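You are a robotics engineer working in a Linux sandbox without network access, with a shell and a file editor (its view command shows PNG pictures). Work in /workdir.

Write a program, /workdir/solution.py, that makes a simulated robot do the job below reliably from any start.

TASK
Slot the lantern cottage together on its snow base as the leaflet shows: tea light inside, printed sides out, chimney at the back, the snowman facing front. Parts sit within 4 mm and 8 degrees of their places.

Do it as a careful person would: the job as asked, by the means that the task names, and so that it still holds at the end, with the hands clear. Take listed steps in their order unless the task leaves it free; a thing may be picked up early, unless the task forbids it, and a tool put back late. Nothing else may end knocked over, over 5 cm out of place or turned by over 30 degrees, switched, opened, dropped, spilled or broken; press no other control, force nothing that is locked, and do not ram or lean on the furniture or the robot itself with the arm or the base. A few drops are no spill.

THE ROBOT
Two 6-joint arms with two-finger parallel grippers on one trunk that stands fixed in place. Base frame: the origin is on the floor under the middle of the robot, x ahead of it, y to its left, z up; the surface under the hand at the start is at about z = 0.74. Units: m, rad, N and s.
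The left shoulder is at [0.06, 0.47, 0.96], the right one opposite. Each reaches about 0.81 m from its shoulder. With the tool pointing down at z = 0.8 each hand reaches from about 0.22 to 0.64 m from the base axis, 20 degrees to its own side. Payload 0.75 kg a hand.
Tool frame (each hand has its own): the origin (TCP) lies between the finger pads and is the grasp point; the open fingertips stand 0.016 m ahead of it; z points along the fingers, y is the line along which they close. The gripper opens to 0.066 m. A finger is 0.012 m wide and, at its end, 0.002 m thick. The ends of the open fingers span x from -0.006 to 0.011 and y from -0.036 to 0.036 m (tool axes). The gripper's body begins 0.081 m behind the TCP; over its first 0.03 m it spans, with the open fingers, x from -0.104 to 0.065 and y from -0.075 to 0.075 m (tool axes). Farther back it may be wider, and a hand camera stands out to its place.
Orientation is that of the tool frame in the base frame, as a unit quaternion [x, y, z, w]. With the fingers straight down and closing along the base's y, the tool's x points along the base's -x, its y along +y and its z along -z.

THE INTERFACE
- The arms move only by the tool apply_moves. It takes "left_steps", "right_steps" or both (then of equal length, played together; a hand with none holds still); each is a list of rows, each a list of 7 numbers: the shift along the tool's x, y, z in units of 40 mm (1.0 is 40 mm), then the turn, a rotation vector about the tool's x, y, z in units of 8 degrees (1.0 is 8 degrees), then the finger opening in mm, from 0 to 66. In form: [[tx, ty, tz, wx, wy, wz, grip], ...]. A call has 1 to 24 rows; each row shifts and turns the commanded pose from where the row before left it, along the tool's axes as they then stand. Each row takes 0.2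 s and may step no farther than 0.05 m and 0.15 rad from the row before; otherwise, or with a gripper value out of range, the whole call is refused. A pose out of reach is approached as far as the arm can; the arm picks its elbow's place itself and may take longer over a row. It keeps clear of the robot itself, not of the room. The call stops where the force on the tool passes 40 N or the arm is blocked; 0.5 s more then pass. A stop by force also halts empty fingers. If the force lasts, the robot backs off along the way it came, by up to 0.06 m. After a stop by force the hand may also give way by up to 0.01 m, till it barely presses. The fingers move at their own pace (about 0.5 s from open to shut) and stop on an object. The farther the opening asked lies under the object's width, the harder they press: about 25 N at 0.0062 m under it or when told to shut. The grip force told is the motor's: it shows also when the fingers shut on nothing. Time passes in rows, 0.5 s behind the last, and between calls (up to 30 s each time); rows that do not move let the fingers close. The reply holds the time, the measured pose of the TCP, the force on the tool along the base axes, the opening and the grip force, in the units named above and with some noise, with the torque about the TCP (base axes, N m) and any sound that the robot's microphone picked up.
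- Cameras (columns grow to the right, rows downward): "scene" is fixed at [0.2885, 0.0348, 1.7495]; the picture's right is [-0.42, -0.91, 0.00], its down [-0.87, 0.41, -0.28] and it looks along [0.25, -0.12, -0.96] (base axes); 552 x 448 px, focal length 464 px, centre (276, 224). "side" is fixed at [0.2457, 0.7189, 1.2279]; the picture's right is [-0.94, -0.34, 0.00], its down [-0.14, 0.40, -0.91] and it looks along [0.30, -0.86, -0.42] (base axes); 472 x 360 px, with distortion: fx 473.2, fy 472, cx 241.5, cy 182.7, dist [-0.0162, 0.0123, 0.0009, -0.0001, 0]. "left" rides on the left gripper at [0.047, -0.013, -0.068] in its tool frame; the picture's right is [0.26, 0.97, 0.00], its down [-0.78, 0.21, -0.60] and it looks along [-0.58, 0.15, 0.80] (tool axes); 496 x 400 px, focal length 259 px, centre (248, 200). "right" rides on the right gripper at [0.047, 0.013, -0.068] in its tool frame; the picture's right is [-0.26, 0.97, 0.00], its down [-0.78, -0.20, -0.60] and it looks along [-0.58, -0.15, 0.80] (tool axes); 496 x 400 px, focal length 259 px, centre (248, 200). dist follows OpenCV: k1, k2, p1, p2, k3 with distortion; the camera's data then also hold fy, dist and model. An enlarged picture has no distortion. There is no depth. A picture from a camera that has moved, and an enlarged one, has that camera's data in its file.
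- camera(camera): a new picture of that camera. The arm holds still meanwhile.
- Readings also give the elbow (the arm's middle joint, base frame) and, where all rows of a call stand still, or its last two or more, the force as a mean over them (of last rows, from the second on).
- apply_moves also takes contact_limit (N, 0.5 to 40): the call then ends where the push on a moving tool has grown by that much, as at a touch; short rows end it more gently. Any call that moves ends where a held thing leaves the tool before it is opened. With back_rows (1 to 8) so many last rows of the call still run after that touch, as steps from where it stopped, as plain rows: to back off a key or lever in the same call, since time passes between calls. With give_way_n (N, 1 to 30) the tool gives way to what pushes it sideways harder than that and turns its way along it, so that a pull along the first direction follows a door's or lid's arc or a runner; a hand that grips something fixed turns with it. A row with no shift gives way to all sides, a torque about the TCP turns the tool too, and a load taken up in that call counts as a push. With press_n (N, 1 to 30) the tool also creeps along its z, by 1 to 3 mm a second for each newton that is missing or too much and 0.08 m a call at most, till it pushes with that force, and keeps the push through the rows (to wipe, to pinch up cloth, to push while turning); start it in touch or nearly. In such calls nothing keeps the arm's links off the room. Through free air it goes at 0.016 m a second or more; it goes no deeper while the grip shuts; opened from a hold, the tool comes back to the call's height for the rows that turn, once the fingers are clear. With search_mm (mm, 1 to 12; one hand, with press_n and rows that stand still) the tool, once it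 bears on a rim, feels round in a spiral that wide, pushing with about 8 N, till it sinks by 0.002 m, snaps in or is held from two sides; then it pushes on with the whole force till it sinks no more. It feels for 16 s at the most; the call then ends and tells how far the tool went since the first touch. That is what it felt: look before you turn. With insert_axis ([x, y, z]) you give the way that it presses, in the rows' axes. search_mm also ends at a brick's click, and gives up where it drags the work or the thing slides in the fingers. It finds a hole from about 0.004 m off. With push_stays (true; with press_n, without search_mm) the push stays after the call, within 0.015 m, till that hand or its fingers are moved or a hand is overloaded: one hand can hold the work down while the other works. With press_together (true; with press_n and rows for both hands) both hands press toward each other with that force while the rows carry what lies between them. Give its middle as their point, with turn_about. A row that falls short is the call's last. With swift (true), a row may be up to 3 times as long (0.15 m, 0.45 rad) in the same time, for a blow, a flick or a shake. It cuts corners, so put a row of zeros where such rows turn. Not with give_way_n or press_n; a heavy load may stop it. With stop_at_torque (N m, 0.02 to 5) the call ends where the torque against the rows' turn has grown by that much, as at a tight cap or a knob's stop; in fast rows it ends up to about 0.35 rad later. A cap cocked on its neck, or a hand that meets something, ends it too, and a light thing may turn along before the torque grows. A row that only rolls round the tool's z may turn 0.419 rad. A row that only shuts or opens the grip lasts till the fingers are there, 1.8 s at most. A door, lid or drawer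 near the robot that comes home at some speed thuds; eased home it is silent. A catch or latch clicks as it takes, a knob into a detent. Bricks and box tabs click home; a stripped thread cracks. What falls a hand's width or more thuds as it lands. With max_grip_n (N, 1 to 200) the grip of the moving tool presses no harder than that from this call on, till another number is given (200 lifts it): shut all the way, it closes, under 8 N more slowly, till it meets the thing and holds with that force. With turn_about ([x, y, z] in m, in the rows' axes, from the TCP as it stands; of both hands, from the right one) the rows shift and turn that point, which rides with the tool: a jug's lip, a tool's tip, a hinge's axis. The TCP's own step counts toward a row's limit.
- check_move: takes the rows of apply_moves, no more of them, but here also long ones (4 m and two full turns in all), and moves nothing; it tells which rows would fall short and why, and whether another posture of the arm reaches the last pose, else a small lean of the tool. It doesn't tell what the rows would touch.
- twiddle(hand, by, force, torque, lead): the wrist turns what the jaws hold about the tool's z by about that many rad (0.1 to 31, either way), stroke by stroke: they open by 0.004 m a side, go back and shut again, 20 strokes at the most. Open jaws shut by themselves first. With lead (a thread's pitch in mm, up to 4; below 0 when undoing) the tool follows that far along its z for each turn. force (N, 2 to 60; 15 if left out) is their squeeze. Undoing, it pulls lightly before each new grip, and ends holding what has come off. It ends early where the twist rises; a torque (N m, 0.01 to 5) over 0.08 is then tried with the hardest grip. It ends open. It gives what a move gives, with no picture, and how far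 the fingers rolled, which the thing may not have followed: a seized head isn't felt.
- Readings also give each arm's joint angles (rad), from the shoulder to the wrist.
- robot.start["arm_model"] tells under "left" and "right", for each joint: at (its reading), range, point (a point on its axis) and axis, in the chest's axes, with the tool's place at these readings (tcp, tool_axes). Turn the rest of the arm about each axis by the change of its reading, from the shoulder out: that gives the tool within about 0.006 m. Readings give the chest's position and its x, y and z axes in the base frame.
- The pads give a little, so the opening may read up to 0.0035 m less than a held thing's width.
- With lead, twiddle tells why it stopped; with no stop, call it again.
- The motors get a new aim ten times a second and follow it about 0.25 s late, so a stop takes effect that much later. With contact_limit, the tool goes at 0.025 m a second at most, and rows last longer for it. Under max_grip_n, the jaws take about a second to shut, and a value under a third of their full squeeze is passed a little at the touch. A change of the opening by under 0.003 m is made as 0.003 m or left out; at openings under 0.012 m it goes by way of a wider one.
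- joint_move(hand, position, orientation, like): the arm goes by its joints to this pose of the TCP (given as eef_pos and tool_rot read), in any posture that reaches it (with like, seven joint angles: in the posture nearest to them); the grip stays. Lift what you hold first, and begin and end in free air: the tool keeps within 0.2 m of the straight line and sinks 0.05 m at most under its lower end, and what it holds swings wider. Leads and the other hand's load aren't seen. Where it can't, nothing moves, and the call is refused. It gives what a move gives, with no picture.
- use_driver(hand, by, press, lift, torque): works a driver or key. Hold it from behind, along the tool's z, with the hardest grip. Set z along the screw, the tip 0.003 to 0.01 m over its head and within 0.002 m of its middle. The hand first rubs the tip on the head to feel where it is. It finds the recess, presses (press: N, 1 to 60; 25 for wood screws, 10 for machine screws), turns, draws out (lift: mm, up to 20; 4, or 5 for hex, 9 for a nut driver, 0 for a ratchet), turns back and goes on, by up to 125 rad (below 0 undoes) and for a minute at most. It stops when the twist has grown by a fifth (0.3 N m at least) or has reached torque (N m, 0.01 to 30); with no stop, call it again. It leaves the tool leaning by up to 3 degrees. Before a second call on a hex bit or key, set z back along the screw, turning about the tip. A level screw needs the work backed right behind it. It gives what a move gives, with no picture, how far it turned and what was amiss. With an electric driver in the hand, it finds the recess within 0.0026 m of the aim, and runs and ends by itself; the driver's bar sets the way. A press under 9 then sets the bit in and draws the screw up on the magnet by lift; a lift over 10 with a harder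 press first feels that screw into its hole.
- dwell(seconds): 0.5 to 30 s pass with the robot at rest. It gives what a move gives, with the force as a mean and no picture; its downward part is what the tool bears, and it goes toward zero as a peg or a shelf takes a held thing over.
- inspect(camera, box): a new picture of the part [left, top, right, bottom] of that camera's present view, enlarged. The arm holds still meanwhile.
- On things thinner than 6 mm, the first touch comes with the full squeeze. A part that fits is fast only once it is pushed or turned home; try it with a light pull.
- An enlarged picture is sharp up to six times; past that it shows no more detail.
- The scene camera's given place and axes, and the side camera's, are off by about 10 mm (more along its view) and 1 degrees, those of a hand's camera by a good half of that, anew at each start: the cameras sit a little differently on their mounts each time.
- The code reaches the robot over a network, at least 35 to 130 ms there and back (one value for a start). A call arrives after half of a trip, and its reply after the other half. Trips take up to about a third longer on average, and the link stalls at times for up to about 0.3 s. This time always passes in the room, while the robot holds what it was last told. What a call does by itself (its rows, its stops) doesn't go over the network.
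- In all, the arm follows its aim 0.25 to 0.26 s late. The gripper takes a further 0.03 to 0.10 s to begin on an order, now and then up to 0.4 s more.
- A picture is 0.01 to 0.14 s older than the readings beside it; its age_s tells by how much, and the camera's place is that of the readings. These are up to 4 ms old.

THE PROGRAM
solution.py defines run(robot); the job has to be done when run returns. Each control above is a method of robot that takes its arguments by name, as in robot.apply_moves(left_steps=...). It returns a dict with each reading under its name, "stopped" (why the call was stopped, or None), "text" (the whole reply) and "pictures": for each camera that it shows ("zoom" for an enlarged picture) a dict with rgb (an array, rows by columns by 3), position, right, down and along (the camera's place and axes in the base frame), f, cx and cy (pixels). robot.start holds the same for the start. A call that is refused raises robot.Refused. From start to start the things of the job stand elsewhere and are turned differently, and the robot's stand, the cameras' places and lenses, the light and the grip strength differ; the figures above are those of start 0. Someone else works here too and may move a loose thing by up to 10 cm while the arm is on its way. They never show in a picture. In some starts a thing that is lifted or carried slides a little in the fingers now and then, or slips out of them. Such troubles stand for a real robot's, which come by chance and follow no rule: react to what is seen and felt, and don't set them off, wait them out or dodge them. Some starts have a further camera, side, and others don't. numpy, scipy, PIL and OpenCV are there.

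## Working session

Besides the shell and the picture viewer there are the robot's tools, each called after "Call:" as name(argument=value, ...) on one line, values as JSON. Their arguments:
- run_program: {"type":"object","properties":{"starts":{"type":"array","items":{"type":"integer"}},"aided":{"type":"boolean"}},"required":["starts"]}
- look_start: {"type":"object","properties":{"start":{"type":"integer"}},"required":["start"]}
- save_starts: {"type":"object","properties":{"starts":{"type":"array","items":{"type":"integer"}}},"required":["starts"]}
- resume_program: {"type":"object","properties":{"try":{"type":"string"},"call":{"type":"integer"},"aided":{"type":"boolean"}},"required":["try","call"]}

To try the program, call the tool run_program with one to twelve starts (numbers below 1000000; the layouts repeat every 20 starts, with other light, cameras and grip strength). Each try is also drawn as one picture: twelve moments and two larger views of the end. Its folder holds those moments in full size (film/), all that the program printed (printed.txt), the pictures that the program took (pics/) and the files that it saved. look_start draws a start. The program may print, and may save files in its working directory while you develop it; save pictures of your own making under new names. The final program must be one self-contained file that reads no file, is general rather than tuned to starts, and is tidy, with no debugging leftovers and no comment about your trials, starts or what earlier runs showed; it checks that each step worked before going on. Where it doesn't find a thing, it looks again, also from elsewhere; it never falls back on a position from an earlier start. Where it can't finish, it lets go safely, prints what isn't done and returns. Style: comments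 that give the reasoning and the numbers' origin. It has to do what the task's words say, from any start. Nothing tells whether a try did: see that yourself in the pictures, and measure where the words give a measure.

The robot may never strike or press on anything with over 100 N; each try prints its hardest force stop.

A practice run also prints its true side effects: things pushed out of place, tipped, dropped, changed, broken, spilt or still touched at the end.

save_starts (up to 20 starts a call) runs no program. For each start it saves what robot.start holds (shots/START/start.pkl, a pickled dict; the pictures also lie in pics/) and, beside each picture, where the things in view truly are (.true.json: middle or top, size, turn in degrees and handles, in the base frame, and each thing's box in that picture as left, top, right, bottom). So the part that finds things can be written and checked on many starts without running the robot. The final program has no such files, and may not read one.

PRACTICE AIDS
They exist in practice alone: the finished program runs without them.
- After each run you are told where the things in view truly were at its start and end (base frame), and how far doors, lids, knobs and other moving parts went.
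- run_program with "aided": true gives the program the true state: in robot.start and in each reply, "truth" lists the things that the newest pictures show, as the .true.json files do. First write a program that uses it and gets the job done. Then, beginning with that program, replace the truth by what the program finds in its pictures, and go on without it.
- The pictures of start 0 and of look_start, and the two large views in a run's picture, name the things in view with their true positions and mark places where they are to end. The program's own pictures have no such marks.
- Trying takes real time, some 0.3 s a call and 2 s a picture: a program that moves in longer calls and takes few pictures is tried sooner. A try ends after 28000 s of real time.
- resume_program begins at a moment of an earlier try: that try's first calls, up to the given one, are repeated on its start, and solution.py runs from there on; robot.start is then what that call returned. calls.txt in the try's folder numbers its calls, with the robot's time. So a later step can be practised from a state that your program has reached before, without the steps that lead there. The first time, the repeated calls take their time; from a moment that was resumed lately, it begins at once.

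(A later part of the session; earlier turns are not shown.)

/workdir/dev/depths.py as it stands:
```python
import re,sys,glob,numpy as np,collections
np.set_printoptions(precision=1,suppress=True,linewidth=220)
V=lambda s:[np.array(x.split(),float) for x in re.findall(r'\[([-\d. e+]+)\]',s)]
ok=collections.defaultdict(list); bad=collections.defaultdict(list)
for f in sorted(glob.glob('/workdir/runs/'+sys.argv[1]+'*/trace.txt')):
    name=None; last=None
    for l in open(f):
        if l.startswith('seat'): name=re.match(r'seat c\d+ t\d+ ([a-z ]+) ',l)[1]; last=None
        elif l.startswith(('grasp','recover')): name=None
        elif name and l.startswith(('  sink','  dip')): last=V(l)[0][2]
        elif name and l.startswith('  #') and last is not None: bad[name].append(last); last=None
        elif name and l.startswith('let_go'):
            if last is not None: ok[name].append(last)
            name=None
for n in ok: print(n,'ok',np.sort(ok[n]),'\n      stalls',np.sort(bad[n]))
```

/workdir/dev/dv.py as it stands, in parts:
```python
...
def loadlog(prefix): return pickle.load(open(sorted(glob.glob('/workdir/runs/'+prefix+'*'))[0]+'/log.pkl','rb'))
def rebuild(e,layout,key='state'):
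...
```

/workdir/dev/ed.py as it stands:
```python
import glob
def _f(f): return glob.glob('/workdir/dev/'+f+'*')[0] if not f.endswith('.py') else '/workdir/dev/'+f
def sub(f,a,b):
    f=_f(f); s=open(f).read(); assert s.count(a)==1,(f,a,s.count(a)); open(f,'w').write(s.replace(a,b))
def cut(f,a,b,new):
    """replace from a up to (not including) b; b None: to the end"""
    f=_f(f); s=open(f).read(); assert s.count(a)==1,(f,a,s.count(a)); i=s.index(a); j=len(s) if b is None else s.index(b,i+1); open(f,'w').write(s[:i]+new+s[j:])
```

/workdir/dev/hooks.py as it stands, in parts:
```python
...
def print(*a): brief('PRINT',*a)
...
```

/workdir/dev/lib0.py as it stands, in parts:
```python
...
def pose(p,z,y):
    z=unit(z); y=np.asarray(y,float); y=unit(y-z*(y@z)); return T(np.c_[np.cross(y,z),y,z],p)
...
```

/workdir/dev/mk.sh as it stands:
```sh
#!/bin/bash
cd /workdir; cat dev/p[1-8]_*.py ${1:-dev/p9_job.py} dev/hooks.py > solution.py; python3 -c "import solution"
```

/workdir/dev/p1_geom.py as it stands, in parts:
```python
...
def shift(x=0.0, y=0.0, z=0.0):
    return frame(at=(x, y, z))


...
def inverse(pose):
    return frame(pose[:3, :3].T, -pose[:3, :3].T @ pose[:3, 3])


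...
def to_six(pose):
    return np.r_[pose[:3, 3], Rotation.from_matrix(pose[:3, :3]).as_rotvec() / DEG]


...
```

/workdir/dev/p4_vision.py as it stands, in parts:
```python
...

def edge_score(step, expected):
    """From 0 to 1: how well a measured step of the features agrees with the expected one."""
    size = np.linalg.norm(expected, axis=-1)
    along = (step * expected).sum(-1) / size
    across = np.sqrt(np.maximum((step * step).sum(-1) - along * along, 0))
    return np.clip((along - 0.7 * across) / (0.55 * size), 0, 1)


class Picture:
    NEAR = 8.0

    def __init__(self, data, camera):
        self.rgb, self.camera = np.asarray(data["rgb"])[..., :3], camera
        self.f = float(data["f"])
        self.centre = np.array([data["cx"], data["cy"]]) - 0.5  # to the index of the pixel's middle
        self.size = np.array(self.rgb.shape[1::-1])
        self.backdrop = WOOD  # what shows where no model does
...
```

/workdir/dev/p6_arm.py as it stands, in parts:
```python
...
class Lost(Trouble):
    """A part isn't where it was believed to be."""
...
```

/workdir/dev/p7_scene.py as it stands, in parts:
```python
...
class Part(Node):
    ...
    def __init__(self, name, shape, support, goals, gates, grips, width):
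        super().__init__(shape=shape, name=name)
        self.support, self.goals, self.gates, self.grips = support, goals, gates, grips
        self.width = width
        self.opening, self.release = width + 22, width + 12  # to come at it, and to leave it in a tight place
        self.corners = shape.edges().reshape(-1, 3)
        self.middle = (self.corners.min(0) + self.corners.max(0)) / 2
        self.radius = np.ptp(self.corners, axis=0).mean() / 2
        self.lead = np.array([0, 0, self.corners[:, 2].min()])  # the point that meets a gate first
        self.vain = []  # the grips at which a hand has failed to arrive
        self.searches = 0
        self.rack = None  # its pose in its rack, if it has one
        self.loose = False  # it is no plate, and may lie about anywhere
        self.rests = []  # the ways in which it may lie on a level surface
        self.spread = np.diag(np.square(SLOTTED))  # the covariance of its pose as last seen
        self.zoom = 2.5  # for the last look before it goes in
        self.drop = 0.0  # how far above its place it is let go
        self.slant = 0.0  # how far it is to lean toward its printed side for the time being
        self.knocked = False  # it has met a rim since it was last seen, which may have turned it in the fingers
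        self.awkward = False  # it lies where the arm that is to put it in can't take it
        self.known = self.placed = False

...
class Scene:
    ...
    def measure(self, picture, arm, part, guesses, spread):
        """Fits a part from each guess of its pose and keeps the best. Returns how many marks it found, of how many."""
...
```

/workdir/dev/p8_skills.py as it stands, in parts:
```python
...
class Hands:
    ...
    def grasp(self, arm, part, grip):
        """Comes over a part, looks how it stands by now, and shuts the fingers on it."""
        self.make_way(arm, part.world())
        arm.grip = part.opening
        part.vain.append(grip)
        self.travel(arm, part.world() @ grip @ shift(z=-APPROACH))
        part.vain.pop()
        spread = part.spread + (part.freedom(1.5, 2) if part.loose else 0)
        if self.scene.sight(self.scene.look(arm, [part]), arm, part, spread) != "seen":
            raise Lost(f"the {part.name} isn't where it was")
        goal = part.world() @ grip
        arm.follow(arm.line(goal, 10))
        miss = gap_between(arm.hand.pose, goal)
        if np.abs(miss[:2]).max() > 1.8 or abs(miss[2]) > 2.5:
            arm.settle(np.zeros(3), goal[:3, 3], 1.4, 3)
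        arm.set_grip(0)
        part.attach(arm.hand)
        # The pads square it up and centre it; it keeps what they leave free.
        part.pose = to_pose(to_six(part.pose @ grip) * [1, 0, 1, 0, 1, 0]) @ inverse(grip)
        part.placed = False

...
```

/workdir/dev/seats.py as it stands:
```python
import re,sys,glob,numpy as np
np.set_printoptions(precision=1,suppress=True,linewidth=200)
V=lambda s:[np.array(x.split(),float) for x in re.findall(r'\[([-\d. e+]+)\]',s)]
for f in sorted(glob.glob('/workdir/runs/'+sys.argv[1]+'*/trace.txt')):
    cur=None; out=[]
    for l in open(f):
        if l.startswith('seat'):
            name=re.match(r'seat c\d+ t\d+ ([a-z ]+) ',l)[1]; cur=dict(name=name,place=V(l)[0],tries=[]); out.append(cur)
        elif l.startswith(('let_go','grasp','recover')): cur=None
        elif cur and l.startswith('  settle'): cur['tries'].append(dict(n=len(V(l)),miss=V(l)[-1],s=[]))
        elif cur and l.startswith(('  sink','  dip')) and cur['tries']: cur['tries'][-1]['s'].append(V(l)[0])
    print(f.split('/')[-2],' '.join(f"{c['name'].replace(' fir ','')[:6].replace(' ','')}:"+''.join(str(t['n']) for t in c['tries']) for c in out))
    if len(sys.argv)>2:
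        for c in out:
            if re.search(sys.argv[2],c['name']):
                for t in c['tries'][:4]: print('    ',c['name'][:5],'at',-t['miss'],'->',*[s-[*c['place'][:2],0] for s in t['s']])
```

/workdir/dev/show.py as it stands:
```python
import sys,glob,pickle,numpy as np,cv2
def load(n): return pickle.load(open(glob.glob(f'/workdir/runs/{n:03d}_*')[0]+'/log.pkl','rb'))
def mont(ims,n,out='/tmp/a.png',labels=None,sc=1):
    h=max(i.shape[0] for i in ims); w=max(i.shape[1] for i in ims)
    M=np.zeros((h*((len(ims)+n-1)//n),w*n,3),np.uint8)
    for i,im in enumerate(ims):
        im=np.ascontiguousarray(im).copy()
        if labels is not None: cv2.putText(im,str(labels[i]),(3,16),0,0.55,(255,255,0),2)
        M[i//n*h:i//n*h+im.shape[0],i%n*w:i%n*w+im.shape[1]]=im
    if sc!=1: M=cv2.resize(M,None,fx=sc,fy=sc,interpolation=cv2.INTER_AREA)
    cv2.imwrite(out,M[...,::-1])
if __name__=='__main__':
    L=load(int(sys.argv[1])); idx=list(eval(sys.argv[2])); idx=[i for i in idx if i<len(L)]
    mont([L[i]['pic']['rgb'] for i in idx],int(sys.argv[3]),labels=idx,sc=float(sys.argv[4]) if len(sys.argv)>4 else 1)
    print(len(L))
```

```bash
cd /workdir && cat > dev/cmp.py <<'E'
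exec(open('/workdir/dev/dv.py').read())
import collections
old=edge_score
def new(step,expected):
    a=old(step,expected); e=expected[...,1:]; n=np.linalg.norm(e,axis=-1)
    return np.maximum(a,0.7*(n>0.28)*old(step[...,1:],e+1e-6))
D=collections.defaultdict(list)
for run in sys.argv[1:]:
    L=loadlog(run); lay=int(run.split('start')[1])%20
    for i,e in enumerate(L[:130]):
        m=e.get('measure')
        if not m: continue
        R=[]
        for f in (old,new):
            edge_score=f
            sc,arm,pic=rebuild(e,lay,'after'); p=sc.parts[m['part']]; p.known=True
            if m['part']=='roof' or 1: pass
            h,t=sc.measure(pic,arm,p,m['guesses'],m['spread']); R.append((h/max(t,1),h,p.pose@shift(*p.lead)))
        d=to_six(inverse(R[0][2])@R[1][2]); D[m['part']].append([R[0][0],R[1][0],*np.abs(d)])
        if np.abs(d[:2]).max()>.6 or np.abs(d[2:]).max()>1.2: print(run,i,m['part'],'held' if p.parent else '','%.2f %.2f'%(R[0][0],R[1][0]),d)
for n,v in D.items(): v=np.array(v); print(n.ljust(15),len(v),'min',v[:,:2].min(0),'med',np.median(v[:,:2],axis=0),'rms',np.sqrt((v[:,2:]**2).mean(0)))
E
export OMP_NUM_THREADS=1; timeout 570 python3 dev/cmp.py 029_start38 032_start14 032_start6
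```

```text
029_start38 9 chimney  0.46 0.76 [ 0.43  0.14 -0.48  1.16  1.44  0.18]
029_start38 11 chimney held 0.50 0.50 [-1.14  0.01  0.52  0.    0.13  0.  ]
029_start38 21 tea light held 0.62 0.73 [-0.15 -0.12 -0.14 -0.72  1.28  0.  ]
029_start38 27 door gable  0.51 0.67 [ 2.49  0.06  0.21  0.02 -2.91 -1.56]
032_start6 18 door gable  0.73 0.96 [ 0.93 -0.09 -0.    0.18 -0.62  0.03]
chimney         27 min [0.11 0.11] med [0.75 0.79] rms [0.24 0.03 0.15 0.22 0.28 0.03]
tea light       15 min [0.61 0.69] med [0.85 0.86] rms [0.06 0.05 0.1  0.22 0.37 0.04]
door gable      21 min [0.51 0.57] med [0.72 0.75] rms [0.59 0.08 0.07 0.07 0.65 0.34]
back gable      27 min [0.8  0.81] med [0.9  0.93] rms [0.02 0.03 0.01 0.02 0.02 0.01]
right wall      17 min [0.66 0.74] med [0.82 0.87] rms [0.11 0.01 0.07 0.01 0.09 0.03]
left wall       21 min [0.56 0.64] med [0.81 0.88] rms [0.02 0.03 0.05 0.05 0.01 0.03]
roof            23 min [0.75 0.87] med [0.94 0.96] rms [0.05 0.01 0.02 0.01 0.02 0.01]
tall fir foot   18 min [0.77 0.86] med [0.9  0.92] rms [0.01 0.01 0.06 0.02 0.01 0.01]
short fir foot  18 min [0.55 0.84] med [0.89 0.91] rms [0.12 0.14 0.08 0.05 0.17 0.02]
tall fir top    18 min [0.65 0.7 ] med [0.88 0.93] rms [0.04 0.01 0.06 0.01 0.02 0.08]
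short fir top   18 min [0.59 0.63] med [0.76 0.9 ] rms [0.1  0.07 0.11 0.14 0.1  0.11]
snowman         15 min [0.66 0.66] med [0.83 0.83] rms [0.12 0.02 0.01 0.   0.16 0.  ]
fence           21 min [0.71 0.79] med [0.85 0.9 ] rms [0.02 0.01 0.02 0.02 0.03 0.02]
```

```bash
cd /workdir && python3 - <<'E'
import sys; sys.path.insert(0,'dev')
from ed import *
cut('p4','def edge_score','class Picture','''def edge_score(step, expected):
    """From 0 to 1: how well a measured step of the features agrees with the expected one.

    A shadow may spoil the step in brightness, so a clear step in colour also counts by itself.
    """
    def agreement(step, expected):
        size = np.linalg.norm(expected, axis=-1) + 1e-6
        along = (step * expected).sum(-1) / size
        across = np.sqrt(np.maximum((step * step).sum(-1) - along * along, 0))
        return np.clip((along - 0.7 * across) / (0.55 * size), 0, 1) * (size > 0.28)

    return np.maximum(agreement(step, expected), 0.7 * agreement(step[..., 1:], expected[..., 1:]))


''')
sub('p8','''        part.vain.pop()
        spread''','''        spread''')
sub('p8','''            raise Lost(f"the {part.name} isn't where it was")
''','''            raise Lost(f"the {part.name} isn't where it was")
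        part.vain.pop()
''')
sub('p7','# the grips at which a hand has failed to arrive','# the grips at which a hand has failed to arrive or to see it')
E
export OMP_NUM_THREADS=1; python3 dev/ids.py "032_start58"; python3 dev/ids.py "029_start3";  python3 dev/ids.py "027"
```

```text
032_start58 roof [0,1,0] t0/0 12s; tea  [0,0,0] t0/0; chim [0,0,0] t110/108 6s; chim [0,0,1] t110/108 6s; chim [0,0,1] t111/108 6s
029_start30 roof [0,0,2] t1/0 11s; tea  [0,0,0] t0/0; chim [0,0,0] t0/0 7s
029_start38 roof [-1,0,0] t0/0 11s; tea  [0,0,0] t0/0; chim [0,0,1] t111/108 6s; chim [1,0,1] t112/108 6s; chim [0,0,0] t109/108 7s; chim* [0,0,0] t90/108 6s
029_start39 roof [-2,0,2] t0/0 10s; tea  [0,0,0] t0/0; chim [0,0,0] t0/0 7s
027_start0 roof [-1,0,3] t5/6 11s; tea  [0,0,0] t0/0; chim [0,0,0] t0/0 6s; roof* [0,0,0] t0/6 12s
027_start11 roof [-1,0,0] t0/0 12s; tea  [0,0,0] t0/0; chim [0,0,0] t90/90 7s; chim* [0,0,0] t0/90 6s; roof* [0,0,0] t0/0 11s
027_start18 roof [0,0,0] t0/0 11s; tea  [0,0,0] t0/0; chim [1,0,1] t112/108 6s; chim [0,0,0] t110/108 6s; chim [0,0,0] t108/108 6s; chim* [0,0,0] t90/108 6s; chim* [0,0,0] t0/108 6s
027_start2 roof [-1,0,0] t0/0 10s; tea  [0,0,0] t0/0; chim NOF 6s; chim [-1,0,1] t180/180 6s; chim* [0,0,0] t90/180 6s
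```

```bash
cd /workdir && bash dev/mk.sh && export OMP_NUM_THREADS=1; timeout 570 python3 dev/mock.py 18 2>&1 | tail -5
```

```text
c373 PRINT The cottage is built.
{'apply_moves': 13, 'camera': 6, 'inspect': 1} placed 13 real 209 cpu 208 sim 493 calls 373 pics 120
layout 18 sim 493 close {'[405.5  96.4 7': 10, 'short fir top ': 11, 'fence [-55.3  ': 10} maxerr [2.3 1.3 0.  1.2 1.2 0.6] ['405.5  96.4 751.', ' 405.5 -168.6  7', '505.5 -38.6 751.']
```

Call:
run_program(starts=[62,73,76,78,60,67,70,71,61,77,63,79], aided=true)

```text
start 62: the program ran to its end; ended at 789 s after 417 calls; force stops 0; side effects: none; picture: runs/035_start62/film.png
truly, at the start (base frame, m): back gable middle [0.55, 0.195, 0.807], turned -90.0 degrees; door gable middle [0.55, 0.09, 0.807], turned -90.0 degrees; side wall middle [0.47, 0.195, 0.788], turned -90.0 degrees; side wall middle [0.47, 0.1, 0.788], turned -90.0 degrees; tall fir foot middle [0.55, -0.275, 0.786], turned -90.0 degrees; tall fir top middle [0.55, -0.37, 0.801], turned -90.0 degrees; short fir foot middle [0.47, -0.275, 0.78], turned -90.0 degrees; short fir top middle [0.47, -0.37, 0.791], turned -90.0 degrees; picket fence middle [0.38, -0.28, 0.774], turned -90.0 degrees; snowman middle [0.38, -0.37, 0.783], turned -90.0 degrees; battery tea light middle [0.365, 0.075, 0.767], turned 90.0 degrees; snowy roof middle [0.37, 0.18, 0.78], turned -90.0 degrees; chimney middle [0.29, -0.15, 0.754], turned 92.0 degrees; snow base middle [0.47, -0.09, 0.759], turned -90.0 degrees; blue project board middle [0.45, -0.09, 0.751], turned -90.0 degrees; leaflet middle [0.73, -0.04, 0.873], turned -95.0 degrees
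truly, at the end (base frame, m): back gable middle [0.508, -0.094, 0.809], turned 89.0 degrees; door gable middle [0.446, -0.093, 0.809], turned -90.0 degrees; side wall middle [0.477, -0.054, 0.79], turned 179.0 degrees; side wall middle [0.477, -0.135, 0.79], turned -1.0 degrees; tall fir foot middle [0.478, -0.006, 0.788], turned -91.0 degrees; tall fir top middle [0.478, -0.006, 0.812], turned -1.0 degrees; short fir foot middle [0.466, -0.181, 0.782], turned -91.0 degrees; short fir top middle [0.466, -0.181, 0.802], turned -1.0 degrees; picket fence middle [0.398, -0.033, 0.776], turned -91.0 degrees; snowman middle [0.399, -0.148, 0.785], turned -90.0 degrees; battery tea light middle [0.478, -0.094, 0.781], turned 138.0 degrees; snowy roof middle [0.477, -0.094, 0.849], turned -90.0 degrees; chimney middle [0.501, -0.093, 0.885], turned 0.0 degrees; folded red t-shirt middle [0.445, 0.605, 0.771], turned -89.0 degrees; blue project board middle [0.431, -0.093, 0.751], turned -91.0 degrees; snow base middle [0.452, -0.094, 0.759], turned -91.0 degrees
c417 PRINT The cottage is built.
{'apply_moves': 1828, 'camera': 192, 'inspect': 51} placed 13 real 2420 cpu 207 sim 789 calls 417 pics 122

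start 73: the program ran to its end; ended at 716 s after 394 calls; force stops 0; side effects: none; picture: runs/035_start73/film.png
truly, at the start (base frame, m): back gable middle [0.6, 0.245, 0.807], turned -90.0 degrees; door gable middle [0.6, 0.14, 0.807], turned -90.0 degrees; side wall middle [0.52, 0.245, 0.788], turned -90.0 degrees; side wall middle [0.52, 0.15, 0.788], turned -90.0 degrees; tall fir foot middle [0.6, -0.225, 0.786], turned -90.0 degrees; tall fir top middle [0.6, -0.32, 0.801], turned -90.0 degrees; short fir foot middle [0.52, -0.225, 0.78], turned -90.0 degrees; short fir top middle [0.52, -0.32, 0.791], turned -90.0 degrees; picket fence middle [0.43, -0.23, 0.774], turned -90.0 degrees; snowman middle [0.43, -0.32, 0.783], turned -90.0 degrees; battery tea light middle [0.415, 0.125, 0.767], turned 90.0 degrees; snowy roof middle [0.42, 0.23, 0.78], turned -90.0 degrees; chimney middle [0.395, -0.11, 0.768], turned -90.0 degrees; blue project board middle [0.5, -0.04, 0.751], turned -90.0 degrees; snow base middle [0.52, -0.04, 0.759], turned -90.0 degrees
truly, at the end (base frame, m): back gable middle [0.563, -0.043, 0.809], turned 89.0 degrees; door gable middle [0.5, -0.041, 0.809], turned -91.0 degrees; side wall middle [0.532, -0.002, 0.79], turned 179.0 degrees; side wall middle [0.531, -0.083, 0.79], turned -1.0 degrees; tall fir foot middle [0.534, 0.046, 0.788], turned -91.0 degrees; tall fir top middle [0.534, 0.046, 0.812], turned -1.0 degrees; short fir foot middle [0.52, -0.13, 0.782], turned -91.0 degrees; short fir top middle [0.52, -0.13, 0.802], turned -1.0 degrees; picket fence middle [0.453, 0.02, 0.776], turned -91.0 degrees; snowman middle [0.453, -0.096, 0.785], turned -91.0 degrees; battery tea light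 middle [0.532, -0.043, 0.781], turned 163.0 degrees; snowy roof middle [0.531, -0.042, 0.849], turned -91.0 degrees; chimney middle [0.555, -0.043, 0.885], turned -91.0 degrees; folded red t-shirt middle [0.495, 0.656, 0.771], turned -89.0 degrees; folded red t-shirt middle [0.505, 0.66, 0.75], turned -91.0 degrees
c394 PRINT The cottage is built.
{'apply_moves': 1626, 'camera': 191, 'inspect': 52} placed 13 real 2198 cpu 185 sim 715 calls 394 pics 115

start 76: the program ran to its end; ended at 751 s after 403 calls; force stops 0; side effects: none; picture: runs/035_start76/film.png
truly, at the start (base frame, m): back gable middle [0.55, 0.195, 0.807], turned -90.0 degrees; door gable middle [0.55, 0.09, 0.807], turned -90.0 degrees; side wall middle [0.47, 0.195, 0.788], turned -90.0 degrees; side wall middle [0.47, 0.1, 0.788], turned -90.0 degrees; tall fir foot middle [0.55, -0.275, 0.786], turned -90.0 degrees; tall fir top middle [0.55, -0.37, 0.801], turned -90.0 degrees; short fir foot middle [0.47, -0.275, 0.78], turned -90.0 degrees; short fir top middle [0.47, -0.37, 0.791], turned -90.0 degrees; picket fence middle [0.38, -0.28, 0.774], turned -90.0 degrees; snowman middle [0.38, -0.37, 0.783], turned -90.0 degrees; battery tea light middle [0.365, 0.075, 0.767], turned 90.0 degrees; snowy roof middle [0.317, -0.034, 0.78], turned 73.0 degrees; chimney middle [0.345, -0.16, 0.768], turned -90.0 degrees; snow base middle [0.47, -0.09, 0.759], turned -90.0 degrees; blue project board middle [0.45, -0.09, 0.751], turned -90.0 degrees
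truly, at the end (base frame, m): back gable middle [0.505, -0.094, 0.809], turned 91.0 degrees; door gable middle [0.443, -0.095, 0.809], turned -89.0 degrees; side wall middle [0.473, -0.054, 0.79], turned -179.0 degrees; side wall middle [0.475, -0.135, 0.79], turned 1.0 degrees; tall fir foot middle [0.473, -0.006, 0.788], turned -89.0 degrees; tall fir top middle [0.473, -0.006, 0.812], turned 1.0 degrees; short fir foot middle [0.466, -0.183, 0.782], turned -89.0 degrees; short fir top middle [0.466, -0.183, 0.802], turned 1.0 degrees; picket fence middle [0.393, -0.036, 0.776], turned -89.0 degrees; snowman middle [0.398, -0.151, 0.785], turned -89.0 degrees; battery tea light middle [0.474, -0.095, 0.781], turned 103.0 degrees; snowy roof middle [0.474, -0.094, 0.849], turned -89.0 degrees; chimney middle [0.498, -0.094, 0.885], turned -179.0 degrees; folded red t-shirt middle [0.445, 0.605, 0.771], turned -89.0 degrees; folded red t-shirt middle [0.455, 0.61, 0.75], turned -91.0 degrees; blue project board middle [0.429, -0.096, 0.751], turned -89.0 degrees
c403 PRINT The cottage is built.
{'apply_moves': 1784, 'camera': 204, 'inspect': 55} placed 13 real 2376 cpu 184 sim 751 calls 403 pics 116

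start 78: the program ran to its end; ended at 777 s after 413 calls; force stops 0; side effects: none; picture: runs/035_start78/film.png
truly, at the start (base frame, m): back gable middle [0.6, 0.245, 0.807], turned -90.0 degrees; door gable middle [0.6, 0.14, 0.807], turned -90.0 degrees; side wall middle [0.52, 0.245, 0.788], turned -90.0 degrees; side wall middle [0.52, 0.15, 0.788], turned -90.0 degrees; tall fir foot middle [0.6, -0.225, 0.786], turned -90.0 degrees; tall fir top middle [0.6, -0.32, 0.801], turned -90.0 degrees; short fir foot middle [0.52, -0.225, 0.78], turned -90.0 degrees; short fir top middle [0.52, -0.32, 0.791], turned -90.0 degrees; picket fence middle [0.43, -0.23, 0.774], turned -90.0 degrees; snowman middle [0.43, -0.32, 0.783], turned -90.0 degrees; battery tea light middle [0.409, 0.131, 0.767], turned -119.0 degrees; snowy roof middle [0.42, 0.23, 0.78], turned -90.0 degrees; chimney middle [0.348, -0.126, 0.752], turned -14.0 degrees; snow base middle [0.52, -0.04, 0.759], turned -90.0 degrees; blue project board middle [0.5, -0.04, 0.751], turned -90.0 degrees
truly, at the end (base frame, m): back gable middle [0.562, -0.033, 0.809], turned 92.0 degrees; door gable middle [0.498, -0.035, 0.809], turned -88.0 degrees; side wall middle [0.529, 0.006, 0.79], turned -178.0 degrees; side wall middle [0.532, -0.075, 0.79], turned 2.0 degrees; tall fir foot middle [0.527, 0.053, 0.788], turned -88.0 degrees; tall fir top middle [0.526, 0.053, 0.812], turned 2.0 degrees; short fir foot middle [0.523, -0.123, 0.782], turned -88.0 degrees; short fir top middle [0.524, -0.123, 0.802], turned 2.0 degrees; picket fence middle [0.448, 0.023, 0.776], turned -88.0 degrees; snowman middle [0.455, -0.092, 0.785], turned -88.0 degrees; battery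 tea light middle [0.53, -0.035, 0.781], turned -133.0 degrees; snowy roof middle [0.529, -0.034, 0.849], turned -88.0 degrees; chimney middle [0.553, -0.034, 0.885], turned -88.0 degrees
c413 PRINT The cottage is built.
{'apply_moves': 1754, 'camera': 195, 'inspect': 56} placed 13 real 2353 cpu 201 sim 776 calls 413 pics 122

start 60: the program ran to its end; ended at 823 s after 441 calls; force stops 0; side effects: none; picture: runs/035_start60/film.png
truly, at the start (base frame, m): back gable middle [0.65, 0.245, 0.807], turned -90.0 degrees; door gable middle [0.65, 0.14, 0.807], turned -90.0 degrees; side wall middle [0.57, 0.245, 0.788], turned -90.0 degrees; side wall middle [0.57, 0.15, 0.788], turned -90.0 degrees; tall fir foot middle [0.65, -0.225, 0.786], turned -90.0 degrees; tall fir top middle [0.65, -0.32, 0.801], turned -90.0 degrees; short fir foot middle [0.57, -0.225, 0.78], turned -90.0 degrees; short fir top middle [0.57, -0.32, 0.791], turned -90.0 degrees; picket fence middle [0.48, -0.23, 0.774], turned -90.0 degrees; snowman middle [0.48, -0.32, 0.783], turned -90.0 degrees; battery tea light middle [0.45, 0.127, 0.767], turned 114.0 degrees; snowy roof middle [0.441, 0.217, 0.775], turned 172.0 degrees; chimney middle [0.445, -0.11, 0.768], turned -90.0 degrees; folded red t-shirt middle [0.545, 0.655, 0.771], turned -89.0 degrees; folded red t-shirt middle [0.555, 0.659, 0.75], turned -91.0 degrees; blue project board middle [0.55, -0.04, 0.751], turned -90.0 degrees
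truly, at the end (base frame, m): back gable middle [0.614, -0.044, 0.809], turned 90.0 degrees; door gable middle [0.552, -0.044, 0.809], turned -90.0 degrees; side wall middle [0.583, -0.004, 0.79], turned -179.0 degrees; side wall middle [0.583, -0.085, 0.79], turned 1.0 degrees; tall fir foot middle [0.582, 0.044, 0.788], turned -89.0 degrees; tall fir top middle [0.582, 0.044, 0.812], turned -180.0 degrees; short fir foot middle [0.574, -0.132, 0.782], turned -90.0 degrees; short fir top middle [0.574, -0.132, 0.802], turned 0.0 degrees; picket fence middle [0.503, 0.015, 0.776], turned -89.0 degrees; snowman middle [0.507, -0.1, 0.785], turned -89.0 degrees; battery tea light middle [0.583, -0.045, 0.781], turned 96.0 degrees; snowy roof middle [0.582, -0.044, 0.849], turned -90.0 degrees; chimney middle [0.606, -0.045, 0.885], turned -90.0 degrees; folded red t-shirt middle [0.545, 0.655, 0.771], turned -89.0 degrees; folded red t-shirt middle [0.555, 0.659, 0.75], turned -91.0 degrees
c441 PRINT The cottage is built.
{'apply_moves': 1907, 'camera': 207, 'inspect': 53} placed 13 real 2515 cpu 208 sim 822 calls 441 pics 127

start 67: the program ran to its end; ended at 742 s after 404 calls; force stops 0; side effects: none; picture: runs/035_start67/film.png
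truly, at the start (base frame, m): back gable middle [0.6, 0.145, 0.807], turned -90.0 degrees; door gable middle [0.6, 0.04, 0.807], turned -90.0 degrees; side wall middle [0.52, 0.145, 0.788], turned -90.0 degrees; side wall middle [0.52, 0.05, 0.788], turned -90.0 degrees; tall fir foot middle [0.6, -0.325, 0.786], turned -90.0 degrees; tall fir top middle [0.6, -0.42, 0.801], turned -90.0 degrees; short fir foot middle [0.52, -0.325, 0.78], turned -90.0 degrees; short fir top middle [0.52, -0.42, 0.791], turned -90.0 degrees; picket fence middle [0.43, -0.33, 0.774], turned -90.0 degrees; snowman middle [0.43, -0.42, 0.783], turned -90.0 degrees; battery tea light middle [0.415, 0.025, 0.767], turned 90.0 degrees; snowy roof middle [0.353, 0.12, 0.775], turned 2.0 degrees; chimney middle [0.395, -0.21, 0.768], turned -90.0 degrees; blue project board middle [0.5, -0.14, 0.751], turned -90.0 degrees; snow base middle [0.52, -0.14, 0.759], turned -90.0 degrees
truly, at the end (base frame, m): back gable middle [0.564, -0.143, 0.809], turned 90.0 degrees; door gable middle [0.5, -0.143, 0.809], turned -90.0 degrees; side wall middle [0.532, -0.103, 0.79], turned 180.0 degrees; side wall middle [0.532, -0.184, 0.79], turned 0.0 degrees; tall fir foot middle [0.532, -0.055, 0.788], turned -90.0 degrees; tall fir top middle [0.533, -0.055, 0.813], turned 0.0 degrees; short fir foot middle [0.522, -0.231, 0.782], turned -89.0 degrees; short fir top middle [0.522, -0.231, 0.803], turned 2.0 degrees; picket fence middle [0.452, -0.083, 0.776], turned -90.0 degrees; snowman middle [0.455, -0.198, 0.785], turned -90.0 degrees; battery tea light middle [0.533, -0.143, 0.781], turned 134.0 degrees; snowy roof middle [0.53, -0.143, 0.849], turned -90.0 degrees; chimney middle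 [0.554, -0.143, 0.885], turned -90.0 degrees; folded red t-shirt middle [0.495, 0.555, 0.771], turned -89.0 degrees; blue project board middle [0.487, -0.143, 0.751], turned -90.0 degrees; snow base middle [0.507, -0.143, 0.759], turned -90.0 degrees
c404 PRINT The cottage is built.
{'apply_moves': 1699, 'camera': 190, 'inspect': 52} placed 13 real 2287 cpu 195 sim 741 calls 404 pics 121

start 70: the program ran to its end; ended at 746 s after 413 calls; force stops 0; side effects: none; picture: runs/035_start70/film.png
truly, at the start (base frame, m): back gable middle [0.55, 0.145, 0.807], turned -90.0 degrees; door gable middle [0.55, 0.04, 0.807], turned -90.0 degrees; side wall middle [0.47, 0.145, 0.788], turned -90.0 degrees; side wall middle [0.47, 0.05, 0.788], turned -90.0 degrees; tall fir foot middle [0.55, -0.325, 0.786], turned -90.0 degrees; tall fir top middle [0.55, -0.42, 0.801], turned -90.0 degrees; short fir foot middle [0.47, -0.325, 0.78], turned -90.0 degrees; short fir top middle [0.47, -0.42, 0.791], turned -90.0 degrees; picket fence middle [0.38, -0.33, 0.774], turned -90.0 degrees; snowman middle [0.38, -0.42, 0.783], turned -90.0 degrees; battery tea light middle [0.365, 0.025, 0.767], turned 90.0 degrees; snowy roof middle [0.322, 0.128, 0.78], turned -131.0 degrees; chimney middle [0.345, -0.21, 0.768], turned -90.0 degrees; snow base middle [0.47, -0.14, 0.759], turned -90.0 degrees; blue project board middle [0.45, -0.14, 0.751], turned -90.0 degrees; leaflet middle [0.732, -0.175, 0.873], turned -90.0 degrees
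truly, at the end (base frame, m): back gable middle [0.514, -0.145, 0.809], turned 90.0 degrees; door gable middle [0.451, -0.145, 0.809], turned -90.0 degrees; side wall middle [0.483, -0.104, 0.79], turned -180.0 degrees; side wall middle [0.483, -0.186, 0.79], turned 0.0 degrees; tall fir foot middle [0.482, -0.057, 0.788], turned -90.0 degrees; tall fir top middle [0.482, -0.058, 0.812], turned 0.0 degrees; short fir foot middle [0.473, -0.233, 0.782], turned -90.0 degrees; short fir top middle [0.473, -0.232, 0.802], turned 0.0 degrees; picket fence middle [0.403, -0.085, 0.776], turned -90.0 degrees; snowman middle [0.405, -0.201, 0.785], turned -90.0 degrees; battery tea light middle [0.483, -0.145, 0.781], turned 172.0 degrees; snowy roof middle [0.482, -0.145, 0.849], turned -89.0 degrees; chimney middle [0.506, -0.145, 0.885], turned -89.0 degrees; folded red t-shirt middle [0.445, 0.555, 0.771], turned -89.0 degrees; folded red t-shirt middle [0.455, 0.559, 0.75], turned -91.0 degrees; blue project board middle [0.437, -0.145, 0.751], turned -90.0 degrees
c413 PRINT The cottage is built.
{'apply_moves': 1747, 'camera': 198, 'inspect': 59} placed 13 real 2337 cpu 187 sim 745 calls 413 pics 120

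start 71: the program ran to its end; ended at 702 s after 384 calls; force stops 0; side effects: none; picture: runs/035_start71/film.png
truly, at the start (base frame, m): back gable middle [0.55, 0.245, 0.807], turned -90.0 degrees; door gable middle [0.55, 0.14, 0.807], turned -90.0 degrees; side wall middle [0.47, 0.245, 0.788], turned -90.0 degrees; side wall middle [0.47, 0.15, 0.788], turned -90.0 degrees; tall fir foot middle [0.55, -0.225, 0.786], turned -90.0 degrees; tall fir top middle [0.55, -0.32, 0.801], turned -90.0 degrees; short fir foot middle [0.47, -0.225, 0.78], turned -90.0 degrees; short fir top middle [0.47, -0.32, 0.791], turned -90.0 degrees; picket fence middle [0.38, -0.23, 0.774], turned -90.0 degrees; snowman middle [0.38, -0.32, 0.783], turned -90.0 degrees; battery tea light middle [0.365, 0.125, 0.767], turned 90.0 degrees; snowy roof middle [0.37, 0.23, 0.78], turned -90.0 degrees; chimney middle [0.336, -0.148, 0.758], turned -176.0 degrees; snow base middle [0.47, -0.04, 0.759], turned -90.0 degrees; blue project board middle [0.45, -0.04, 0.751], turned -90.0 degrees
truly, at the end (base frame, m): back gable middle [0.513, -0.04, 0.809], turned 89.0 degrees; door gable middle [0.45, -0.04, 0.809], turned -90.0 degrees; side wall middle [0.482, 0.001, 0.79], turned 179.0 degrees; side wall middle [0.481, -0.081, 0.79], turned -1.0 degrees; tall fir foot middle [0.483, 0.048, 0.788], turned -91.0 degrees; tall fir top middle [0.483, 0.048, 0.812], turned -1.0 degrees; short fir foot middle [0.471, -0.127, 0.782], turned -91.0 degrees; short fir top middle [0.471, -0.127, 0.802], turned -1.0 degrees; picket fence middle [0.402, 0.021, 0.776], turned -91.0 degrees; snowman middle [0.404, -0.094, 0.785], turned -91.0 degrees; battery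 tea light middle [0.481, -0.041, 0.781], turned 78.0 degrees; snowy roof middle [0.481, -0.04, 0.849], turned -90.0 degrees; chimney middle [0.505, -0.04, 0.885], turned 180.0 degrees
c384 PRINT The cottage is built.
{'apply_moves': 1545, 'camera': 172, 'inspect': 49} placed 13 real 2092 cpu 184 sim 702 calls 384 pics 114

start 61: the program ran to its end; ended at 726 s after 408 calls; force stops 0; side effects: none; picture: runs/035_start61/film.png
truly, at the start (base frame, m): back gable middle [0.5, 0.245, 0.807], turned -90.0 degrees; door gable middle [0.5, 0.14, 0.807], turned -90.0 degrees; side wall middle [0.42, 0.245, 0.788], turned -90.0 degrees; side wall middle [0.42, 0.15, 0.788], turned -90.0 degrees; tall fir foot middle [0.5, -0.225, 0.786], turned -90.0 degrees; tall fir top middle [0.5, -0.32, 0.801], turned -90.0 degrees; short fir foot middle [0.42, -0.225, 0.78], turned -90.0 degrees; short fir top middle [0.42, -0.32, 0.791], turned -90.0 degrees; picket fence middle [0.33, -0.23, 0.774], turned -90.0 degrees; snowman middle [0.33, -0.32, 0.783], turned -90.0 degrees; battery tea light middle [0.302, 0.137, 0.767], turned -130.0 degrees; snowy roof middle [0.32, 0.23, 0.78], turned -90.0 degrees; chimney middle [0.317, -0.126, 0.764], turned 28.0 degrees; snow base middle [0.42, -0.04, 0.759], turned -90.0 degrees; blue project board middle [0.4, -0.04, 0.751], turned -90.0 degrees; leaflet middle [0.697, -0.025, 0.873], turned -84.0 degrees
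truly, at the end (base frame, m): back gable middle [0.464, -0.042, 0.809], turned 90.0 degrees; door gable middle [0.401, -0.042, 0.809], turned -90.0 degrees; side wall middle [0.433, -0.004, 0.791], turned 180.0 degrees; side wall middle [0.433, -0.082, 0.79], turned 0.0 degrees; tall fir foot middle [0.433, 0.046, 0.788], turned -90.0 degrees; tall fir top middle [0.433, 0.046, 0.812], turned 0.0 degrees; short fir foot middle [0.423, -0.13, 0.782], turned -90.0 degrees; short fir top middle [0.423, -0.13, 0.802], turned -1.0 degrees; picket fence middle [0.353, 0.019, 0.776], turned -90.0 degrees; snowman middle [0.356, -0.096, 0.785], turned -90.0 degrees; battery tea light middle [0.433, -0.043, 0.781], turned -87.0 degrees; snowy roof middle [0.432, -0.042, 0.849], turned -90.0 degrees; chimney middle [0.455, -0.042, 0.885], turned 90.0 degrees; folded red t-shirt middle [0.395, 0.655, 0.771], turned -89.0 degrees; folded red t-shirt middle [0.405, 0.66, 0.75], turned -91.0 degrees
c408 PRINT The cottage is built.
{'apply_moves': 1717, 'camera': 187, 'inspect': 55} placed 13 real 2294 cpu 186 sim 725 calls 408 pics 118

start 77: the program ran to its end; ended at 779 s after 415 calls; force stops 0; side effects: none; picture: runs/035_start77/film.png
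truly, at the start (base frame, m): back gable middle [0.65, 0.245, 0.807], turned -90.0 degrees; door gable middle [0.65, 0.14, 0.807], turned -90.0 degrees; side wall middle [0.57, 0.245, 0.788], turned -90.0 degrees; side wall middle [0.57, 0.15, 0.788], turned -90.0 degrees; tall fir foot middle [0.65, -0.225, 0.786], turned -90.0 degrees; tall fir top middle [0.65, -0.32, 0.801], turned -90.0 degrees; short fir foot middle [0.57, -0.225, 0.78], turned -90.0 degrees; short fir top middle [0.57, -0.32, 0.791], turned -90.0 degrees; picket fence middle [0.48, -0.23, 0.774], turned -90.0 degrees; snowman middle [0.48, -0.32, 0.783], turned -90.0 degrees; battery tea light middle [0.465, 0.125, 0.767], turned 90.0 degrees; snowy roof middle [0.417, 0.224, 0.775], turned -4.0 degrees; chimney middle [0.445, -0.11, 0.768], turned -90.0 degrees; blue project board middle [0.55, -0.04, 0.751], turned -90.0 degrees; snow base middle [0.57, -0.04, 0.759], turned -90.0 degrees
truly, at the end (base frame, m): back gable middle [0.612, -0.044, 0.809], turned 90.0 degrees; door gable middle [0.549, -0.044, 0.809], turned -90.0 degrees; side wall middle [0.581, -0.003, 0.79], turned -180.0 degrees; side wall middle [0.581, -0.084, 0.79], turned 0.0 degrees; tall fir foot middle [0.581, 0.044, 0.788], turned -90.0 degrees; tall fir top middle [0.581, 0.044, 0.812], turned -1.0 degrees; short fir foot middle [0.571, -0.132, 0.782], turned -90.0 degrees; short fir top middle [0.57, -0.131, 0.802], turned 0.0 degrees; picket fence middle [0.501, 0.017, 0.776], turned -90.0 degrees; snowman middle [0.504, -0.099, 0.785], turned -90.0 degrees; battery tea light middle [0.582, -0.044, 0.781], turned 43.0 degrees; snowy roof middle [0.579, -0.044, 0.849], turned -90.0 degrees; chimney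 middle [0.603, -0.044, 0.885], turned -90.0 degrees; folded red t-shirt middle [0.545, 0.655, 0.771], turned -89.0 degrees; folded red t-shirt middle [0.555, 0.659, 0.75], turned -91.0 degrees
c415 PRINT The cottage is built.
{'apply_moves': 1794, 'camera': 205, 'inspect': 49} placed 13 real 2409 cpu 205 sim 778 calls 415 pics 121

start 63: the program ran to its end; ended at 800 s after 417 calls; force stops 0; side effects: none; picture: runs/035_start63/film.png
truly, at the start (base frame, m): back gable middle [0.6, 0.245, 0.807], turned -90.0 degrees; door gable middle [0.6, 0.14, 0.807], turned -90.0 degrees; side wall middle [0.52, 0.245, 0.788], turned -90.0 degrees; side wall middle [0.52, 0.15, 0.788], turned -90.0 degrees; tall fir foot middle [0.6, -0.225, 0.786], turned -90.0 degrees; tall fir top middle [0.6, -0.32, 0.801], turned -90.0 degrees; short fir foot middle [0.52, -0.225, 0.78], turned -90.0 degrees; short fir top middle [0.52, -0.32, 0.791], turned -90.0 degrees; picket fence middle [0.43, -0.23, 0.774], turned -90.0 degrees; snowman middle [0.43, -0.32, 0.783], turned -90.0 degrees; battery tea light middle [0.413, 0.14, 0.767], turned -139.0 degrees; snowy roof middle [0.349, 0.234, 0.778], turned 99.0 degrees; chimney middle [0.395, -0.11, 0.768], turned -90.0 degrees; folded red t-shirt middle [0.495, 0.655, 0.771], turned -89.0 degrees; folded red t-shirt middle [0.505, 0.659, 0.75], turned -91.0 degrees; snow base middle [0.52, -0.04, 0.759], turned -90.0 degrees
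truly, at the end (base frame, m): back gable middle [0.562, -0.037, 0.809], turned 90.0 degrees; door gable middle [0.499, -0.038, 0.809], turned -90.0 degrees; side wall middle [0.531, 0.003, 0.79], turned 180.0 degrees; side wall middle [0.531, -0.078, 0.79], turned 0.0 degrees; tall fir foot middle [0.531, 0.05, 0.788], turned -90.0 degrees; tall fir top middle [0.531, 0.05, 0.812], turned -1.0 degrees; short fir foot middle [0.52, -0.125, 0.782], turned -90.0 degrees; short fir top middle [0.52, -0.125, 0.802], turned 0.0 degrees; picket fence middle [0.451, 0.023, 0.776], turned -91.0 degrees; snowman middle [0.453, -0.092, 0.785], turned -90.0 degrees; battery tea light middle [0.531, -0.039, 0.781], turned -89.0 degrees; snowy roof middle [0.531, -0.038, 0.849], turned -90.0 degrees; chimney middle [0.554, -0.037, 0.885], turned -90.0 degrees; folded red t-shirt middle [0.495, 0.655, 0.771], turned -89.0 degrees; folded red t-shirt middle [0.505, 0.659, 0.75], turned -91.0 degrees
c417 PRINT The cottage is built.
{'apply_moves': 1872, 'camera': 204, 'inspect': 53} placed 13 real 2502 cpu 203 sim 799 calls 417 pics 121

start 79: the program ran to its end; ended at 904 s after 473 calls; force stops 0; side effects: none; picture: runs/035_start79/film.png
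truly, at the start (base frame, m): back gable middle [0.5, 0.195, 0.807], turned -90.0 degrees; door gable middle [0.5, 0.09, 0.807], turned -90.0 degrees; side wall middle [0.42, 0.195, 0.788], turned -90.0 degrees; side wall middle [0.42, 0.1, 0.788], turned -90.0 degrees; tall fir foot middle [0.5, -0.275, 0.786], turned -90.0 degrees; tall fir top middle [0.5, -0.37, 0.801], turned -90.0 degrees; short fir foot middle [0.42, -0.275, 0.78], turned -90.0 degrees; short fir top middle [0.42, -0.37, 0.791], turned -90.0 degrees; picket fence middle [0.33, -0.28, 0.774], turned -90.0 degrees; snowman middle [0.33, -0.37, 0.783], turned -90.0 degrees; battery tea light middle [0.315, 0.075, 0.767], turned 90.0 degrees; snowy roof middle [0.352, 0.191, 0.78], turned 107.0 degrees; chimney middle [0.295, -0.16, 0.768], turned -90.0 degrees; snow base middle [0.42, -0.09, 0.759], turned -90.0 degrees; blue project board middle [0.4, -0.09, 0.751], turned -90.0 degrees; leaflet middle [0.698, -0.068, 0.873], turned -100.0 degrees
truly, at the end (base frame, m): back gable middle [0.462, -0.091, 0.809], turned 91.0 degrees; door gable middle [0.399, -0.093, 0.809], turned -89.0 degrees; side wall middle [0.43, -0.051, 0.79], turned -179.0 degrees; side wall middle [0.432, -0.132, 0.79], turned 1.0 degrees; tall fir foot middle [0.429, -0.004, 0.788], turned -89.0 degrees; tall fir top middle [0.429, -0.004, 0.812], turned 2.0 degrees; short fir foot middle [0.423, -0.18, 0.782], turned -89.0 degrees; short fir top middle [0.423, -0.18, 0.802], turned 2.0 degrees; picket fence middle [0.35, -0.033, 0.776], turned -89.0 degrees; snowman middle [0.355, -0.149, 0.785], turned -89.0 degrees; battery tea light middle [0.432, -0.092, 0.781], turned 137.0 degrees; snowy roof middle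 [0.43, -0.092, 0.849], turned -88.0 degrees; chimney middle [0.454, -0.091, 0.885], turned -178.0 degrees; folded red t-shirt middle [0.395, 0.605, 0.771], turned -89.0 degrees; folded red t-shirt middle [0.405, 0.609, 0.75], turned -91.0 degrees; snow base middle [0.406, -0.092, 0.759], turned -89.0 degrees
c473 PRINT The cottage is built.
{'apply_moves': 1999, 'camera': 222, 'inspect': 63} placed 13 real 2713 cpu 247 sim 904 calls 473 pics 145
```

```bash
cd /workdir; ls runs/035_start61 | tr '\n' ' '; python3 dev/seats.py "035_*"; python3 dev/depths.py "035_*" | tail -15; grep -c feel_depth runs/035_*/trace.txt | tr '\n' ' '; grep -h "FAIL" runs/035_*/trace.txt | cut -c1-120 | head
```

```text
calls.txt film film.png log.pkl pics printed.txt solution.py trace.txt 035_start60 teali:2 doorg:2 backg:1 right:224 leftw:3 roof:2 chimne:2 tallfo:3 shortf:313 tallto:31 shortt:32 snowma:2 fence:2
035_start61 teali:2 doorg:2 backg:4 right:2 leftw:225 roof:4 chimne:4 tallfo:2 shortf:1 tallto:33 shortt:34 snowma:1 fence:3
035_start62 teali:1 doorg:3 backg:1 right:4 leftw:2 roof:3 chimne:3 tallfo:3 shortf:3 tallto:33 shortt:22 snowma:2 fence:1
035_start63 teali:2 doorg:4 backg:3 right:2 leftw:3 roof:6 chimne:4 tallfo:2 shortf:2 tallto:31 shortt:22 snowma:2 fence:2
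035_start67 teali:1 doorg:3 backg:2 right:2 leftw:2 roof:3 chimne:4 tallfo:1 shortf:3 tallto:14 shortt:13 snowma:3 fence:2
035_start70 teali:2 doorg:3 backg:2 right:3 leftw:1 roof:1 chimne:3 tallfo:3 shortf:4123 tallto:11 shortt:12 snowma:4 fence:4
035_start71 teali:2 doorg:3 backg:5 right:1 leftw:2 roof:1 chimne:3 tallfo:1 shortf:2 tallto:12 shortt:24 snowma:2 fence:3
035_start73 teali:3 doorg:4 backg:2 right:2 leftw:2 roof:23 chimne:2 tallfo:3 shortf:1 tallto:26 shortt:32 snowma:2 fence:2
035_start76 teali:3 doorg:5 backg:224 right:5 leftw:2 roof:3 chimne:6 tallfo:1 shortf:1 tallto:14 shortt:32 snowma:2 fence:2
035_start77 teali:2 doorg:2 backg:2 right:2 leftw:5 roof:3 chimne:4 tallfo:3 shortf:4 tallto:22 shortt:23 snowma:1 fence:1
035_start78 teali:2 doorg:2 backg:4 right:3 leftw:3 roof:2 chimne:2 tallfo:1 shortf:2 tallto:32 shortt:21 snowma:2 fence:3
035_start79 teali:1 doorg:4 backg:4 right:3 leftw:3 roof:3 chimne:1 roof:2 chimne:2 tallfo:2 shortf:1 tallto:32 shortt:15 snowma:2 fence:4
      stalls [116.]
chimney ok [120.3 122.9 123.4 123.5 123.5 123.6 124.3 124.3 124.5 124.8 125.1 125.3 127. ] 
      stalls []
tall fir foot ok [5.  5.4 5.6 5.7 5.9 5.9 6.  6.1 6.1 6.5 6.5 7.7] 
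      stalls []
short fir foot ok [6.3 6.4 6.4 6.5 6.7 6.7 6.9 6.9 7.1 7.1 7.2 7.5] 
      stalls [13.1 14.2 14.5]
tall fir top ok [13.2 13.9 14.5 14.5 14.6 14.6 15.  15.  15.  15.3 15.6 17.4] 
      stalls [45.5 45.5 46.2 46.3 46.3 46.5 46.8 47.2 47.4 47.4 47.8 48.3]
short fir top ok [14.2 14.2 14.5 14.5 14.6 14.8 14.9 14.9 14.9 15.1 15.7 16.2] 
      stalls [40.1 40.7 41.6 41.9 42.  42.  42.5 42.7 42.7 42.7 42.8 42.9]
snowman ok [5.  5.1 5.3 5.9 6.4 6.7 6.8 6.9 7.1 7.2 7.3 7.9] 
      stalls []
fence ok [5.6 5.6 5.9 6.  6.1 6.1 6.2 6.3 6.4 6.4 6.4 6.8] 
      stalls []
runs/035_start60/trace.txt:4 runs/035_start61/trace.txt:2 runs/035_start62/trace.txt:0 runs/035_start63/trace.txt:0 runs/035_start67/trace.txt:0 runs/035_start70/trace.txt:2 runs/035_start71/trace.txt:0 runs/035_start73/trace.txt:0 runs/035_start76/trace.txt:2 runs/035_start77/trace.txt:0 runs/035_start78/trace.txt:0 runs/035_start79/trace.txt:0   #76 c271 r z2.5 FAIL 1.00/1 dh [0. 0. 0. 0. 0. 0.] | short fir foot 0.92/58 [ 0.1  0.   0.8  0.6 -0.  -0.1]
  #77 c262 r z2.5 FAIL 0.00/0 dh [0. 0. 0. 0. 0. 0.] | short fir foot 0.96/54 [ 0.1  0.1  1.   1.1 -0.1 -0.1]
  #73 c257 r z2.5 FAIL 1.00/2 dh [0. 0. 0. 0. 0. 0.] | short fir foot 0.97/56 [ 0.1  0.1  0.4  0.4 -0.1  0. ]
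```

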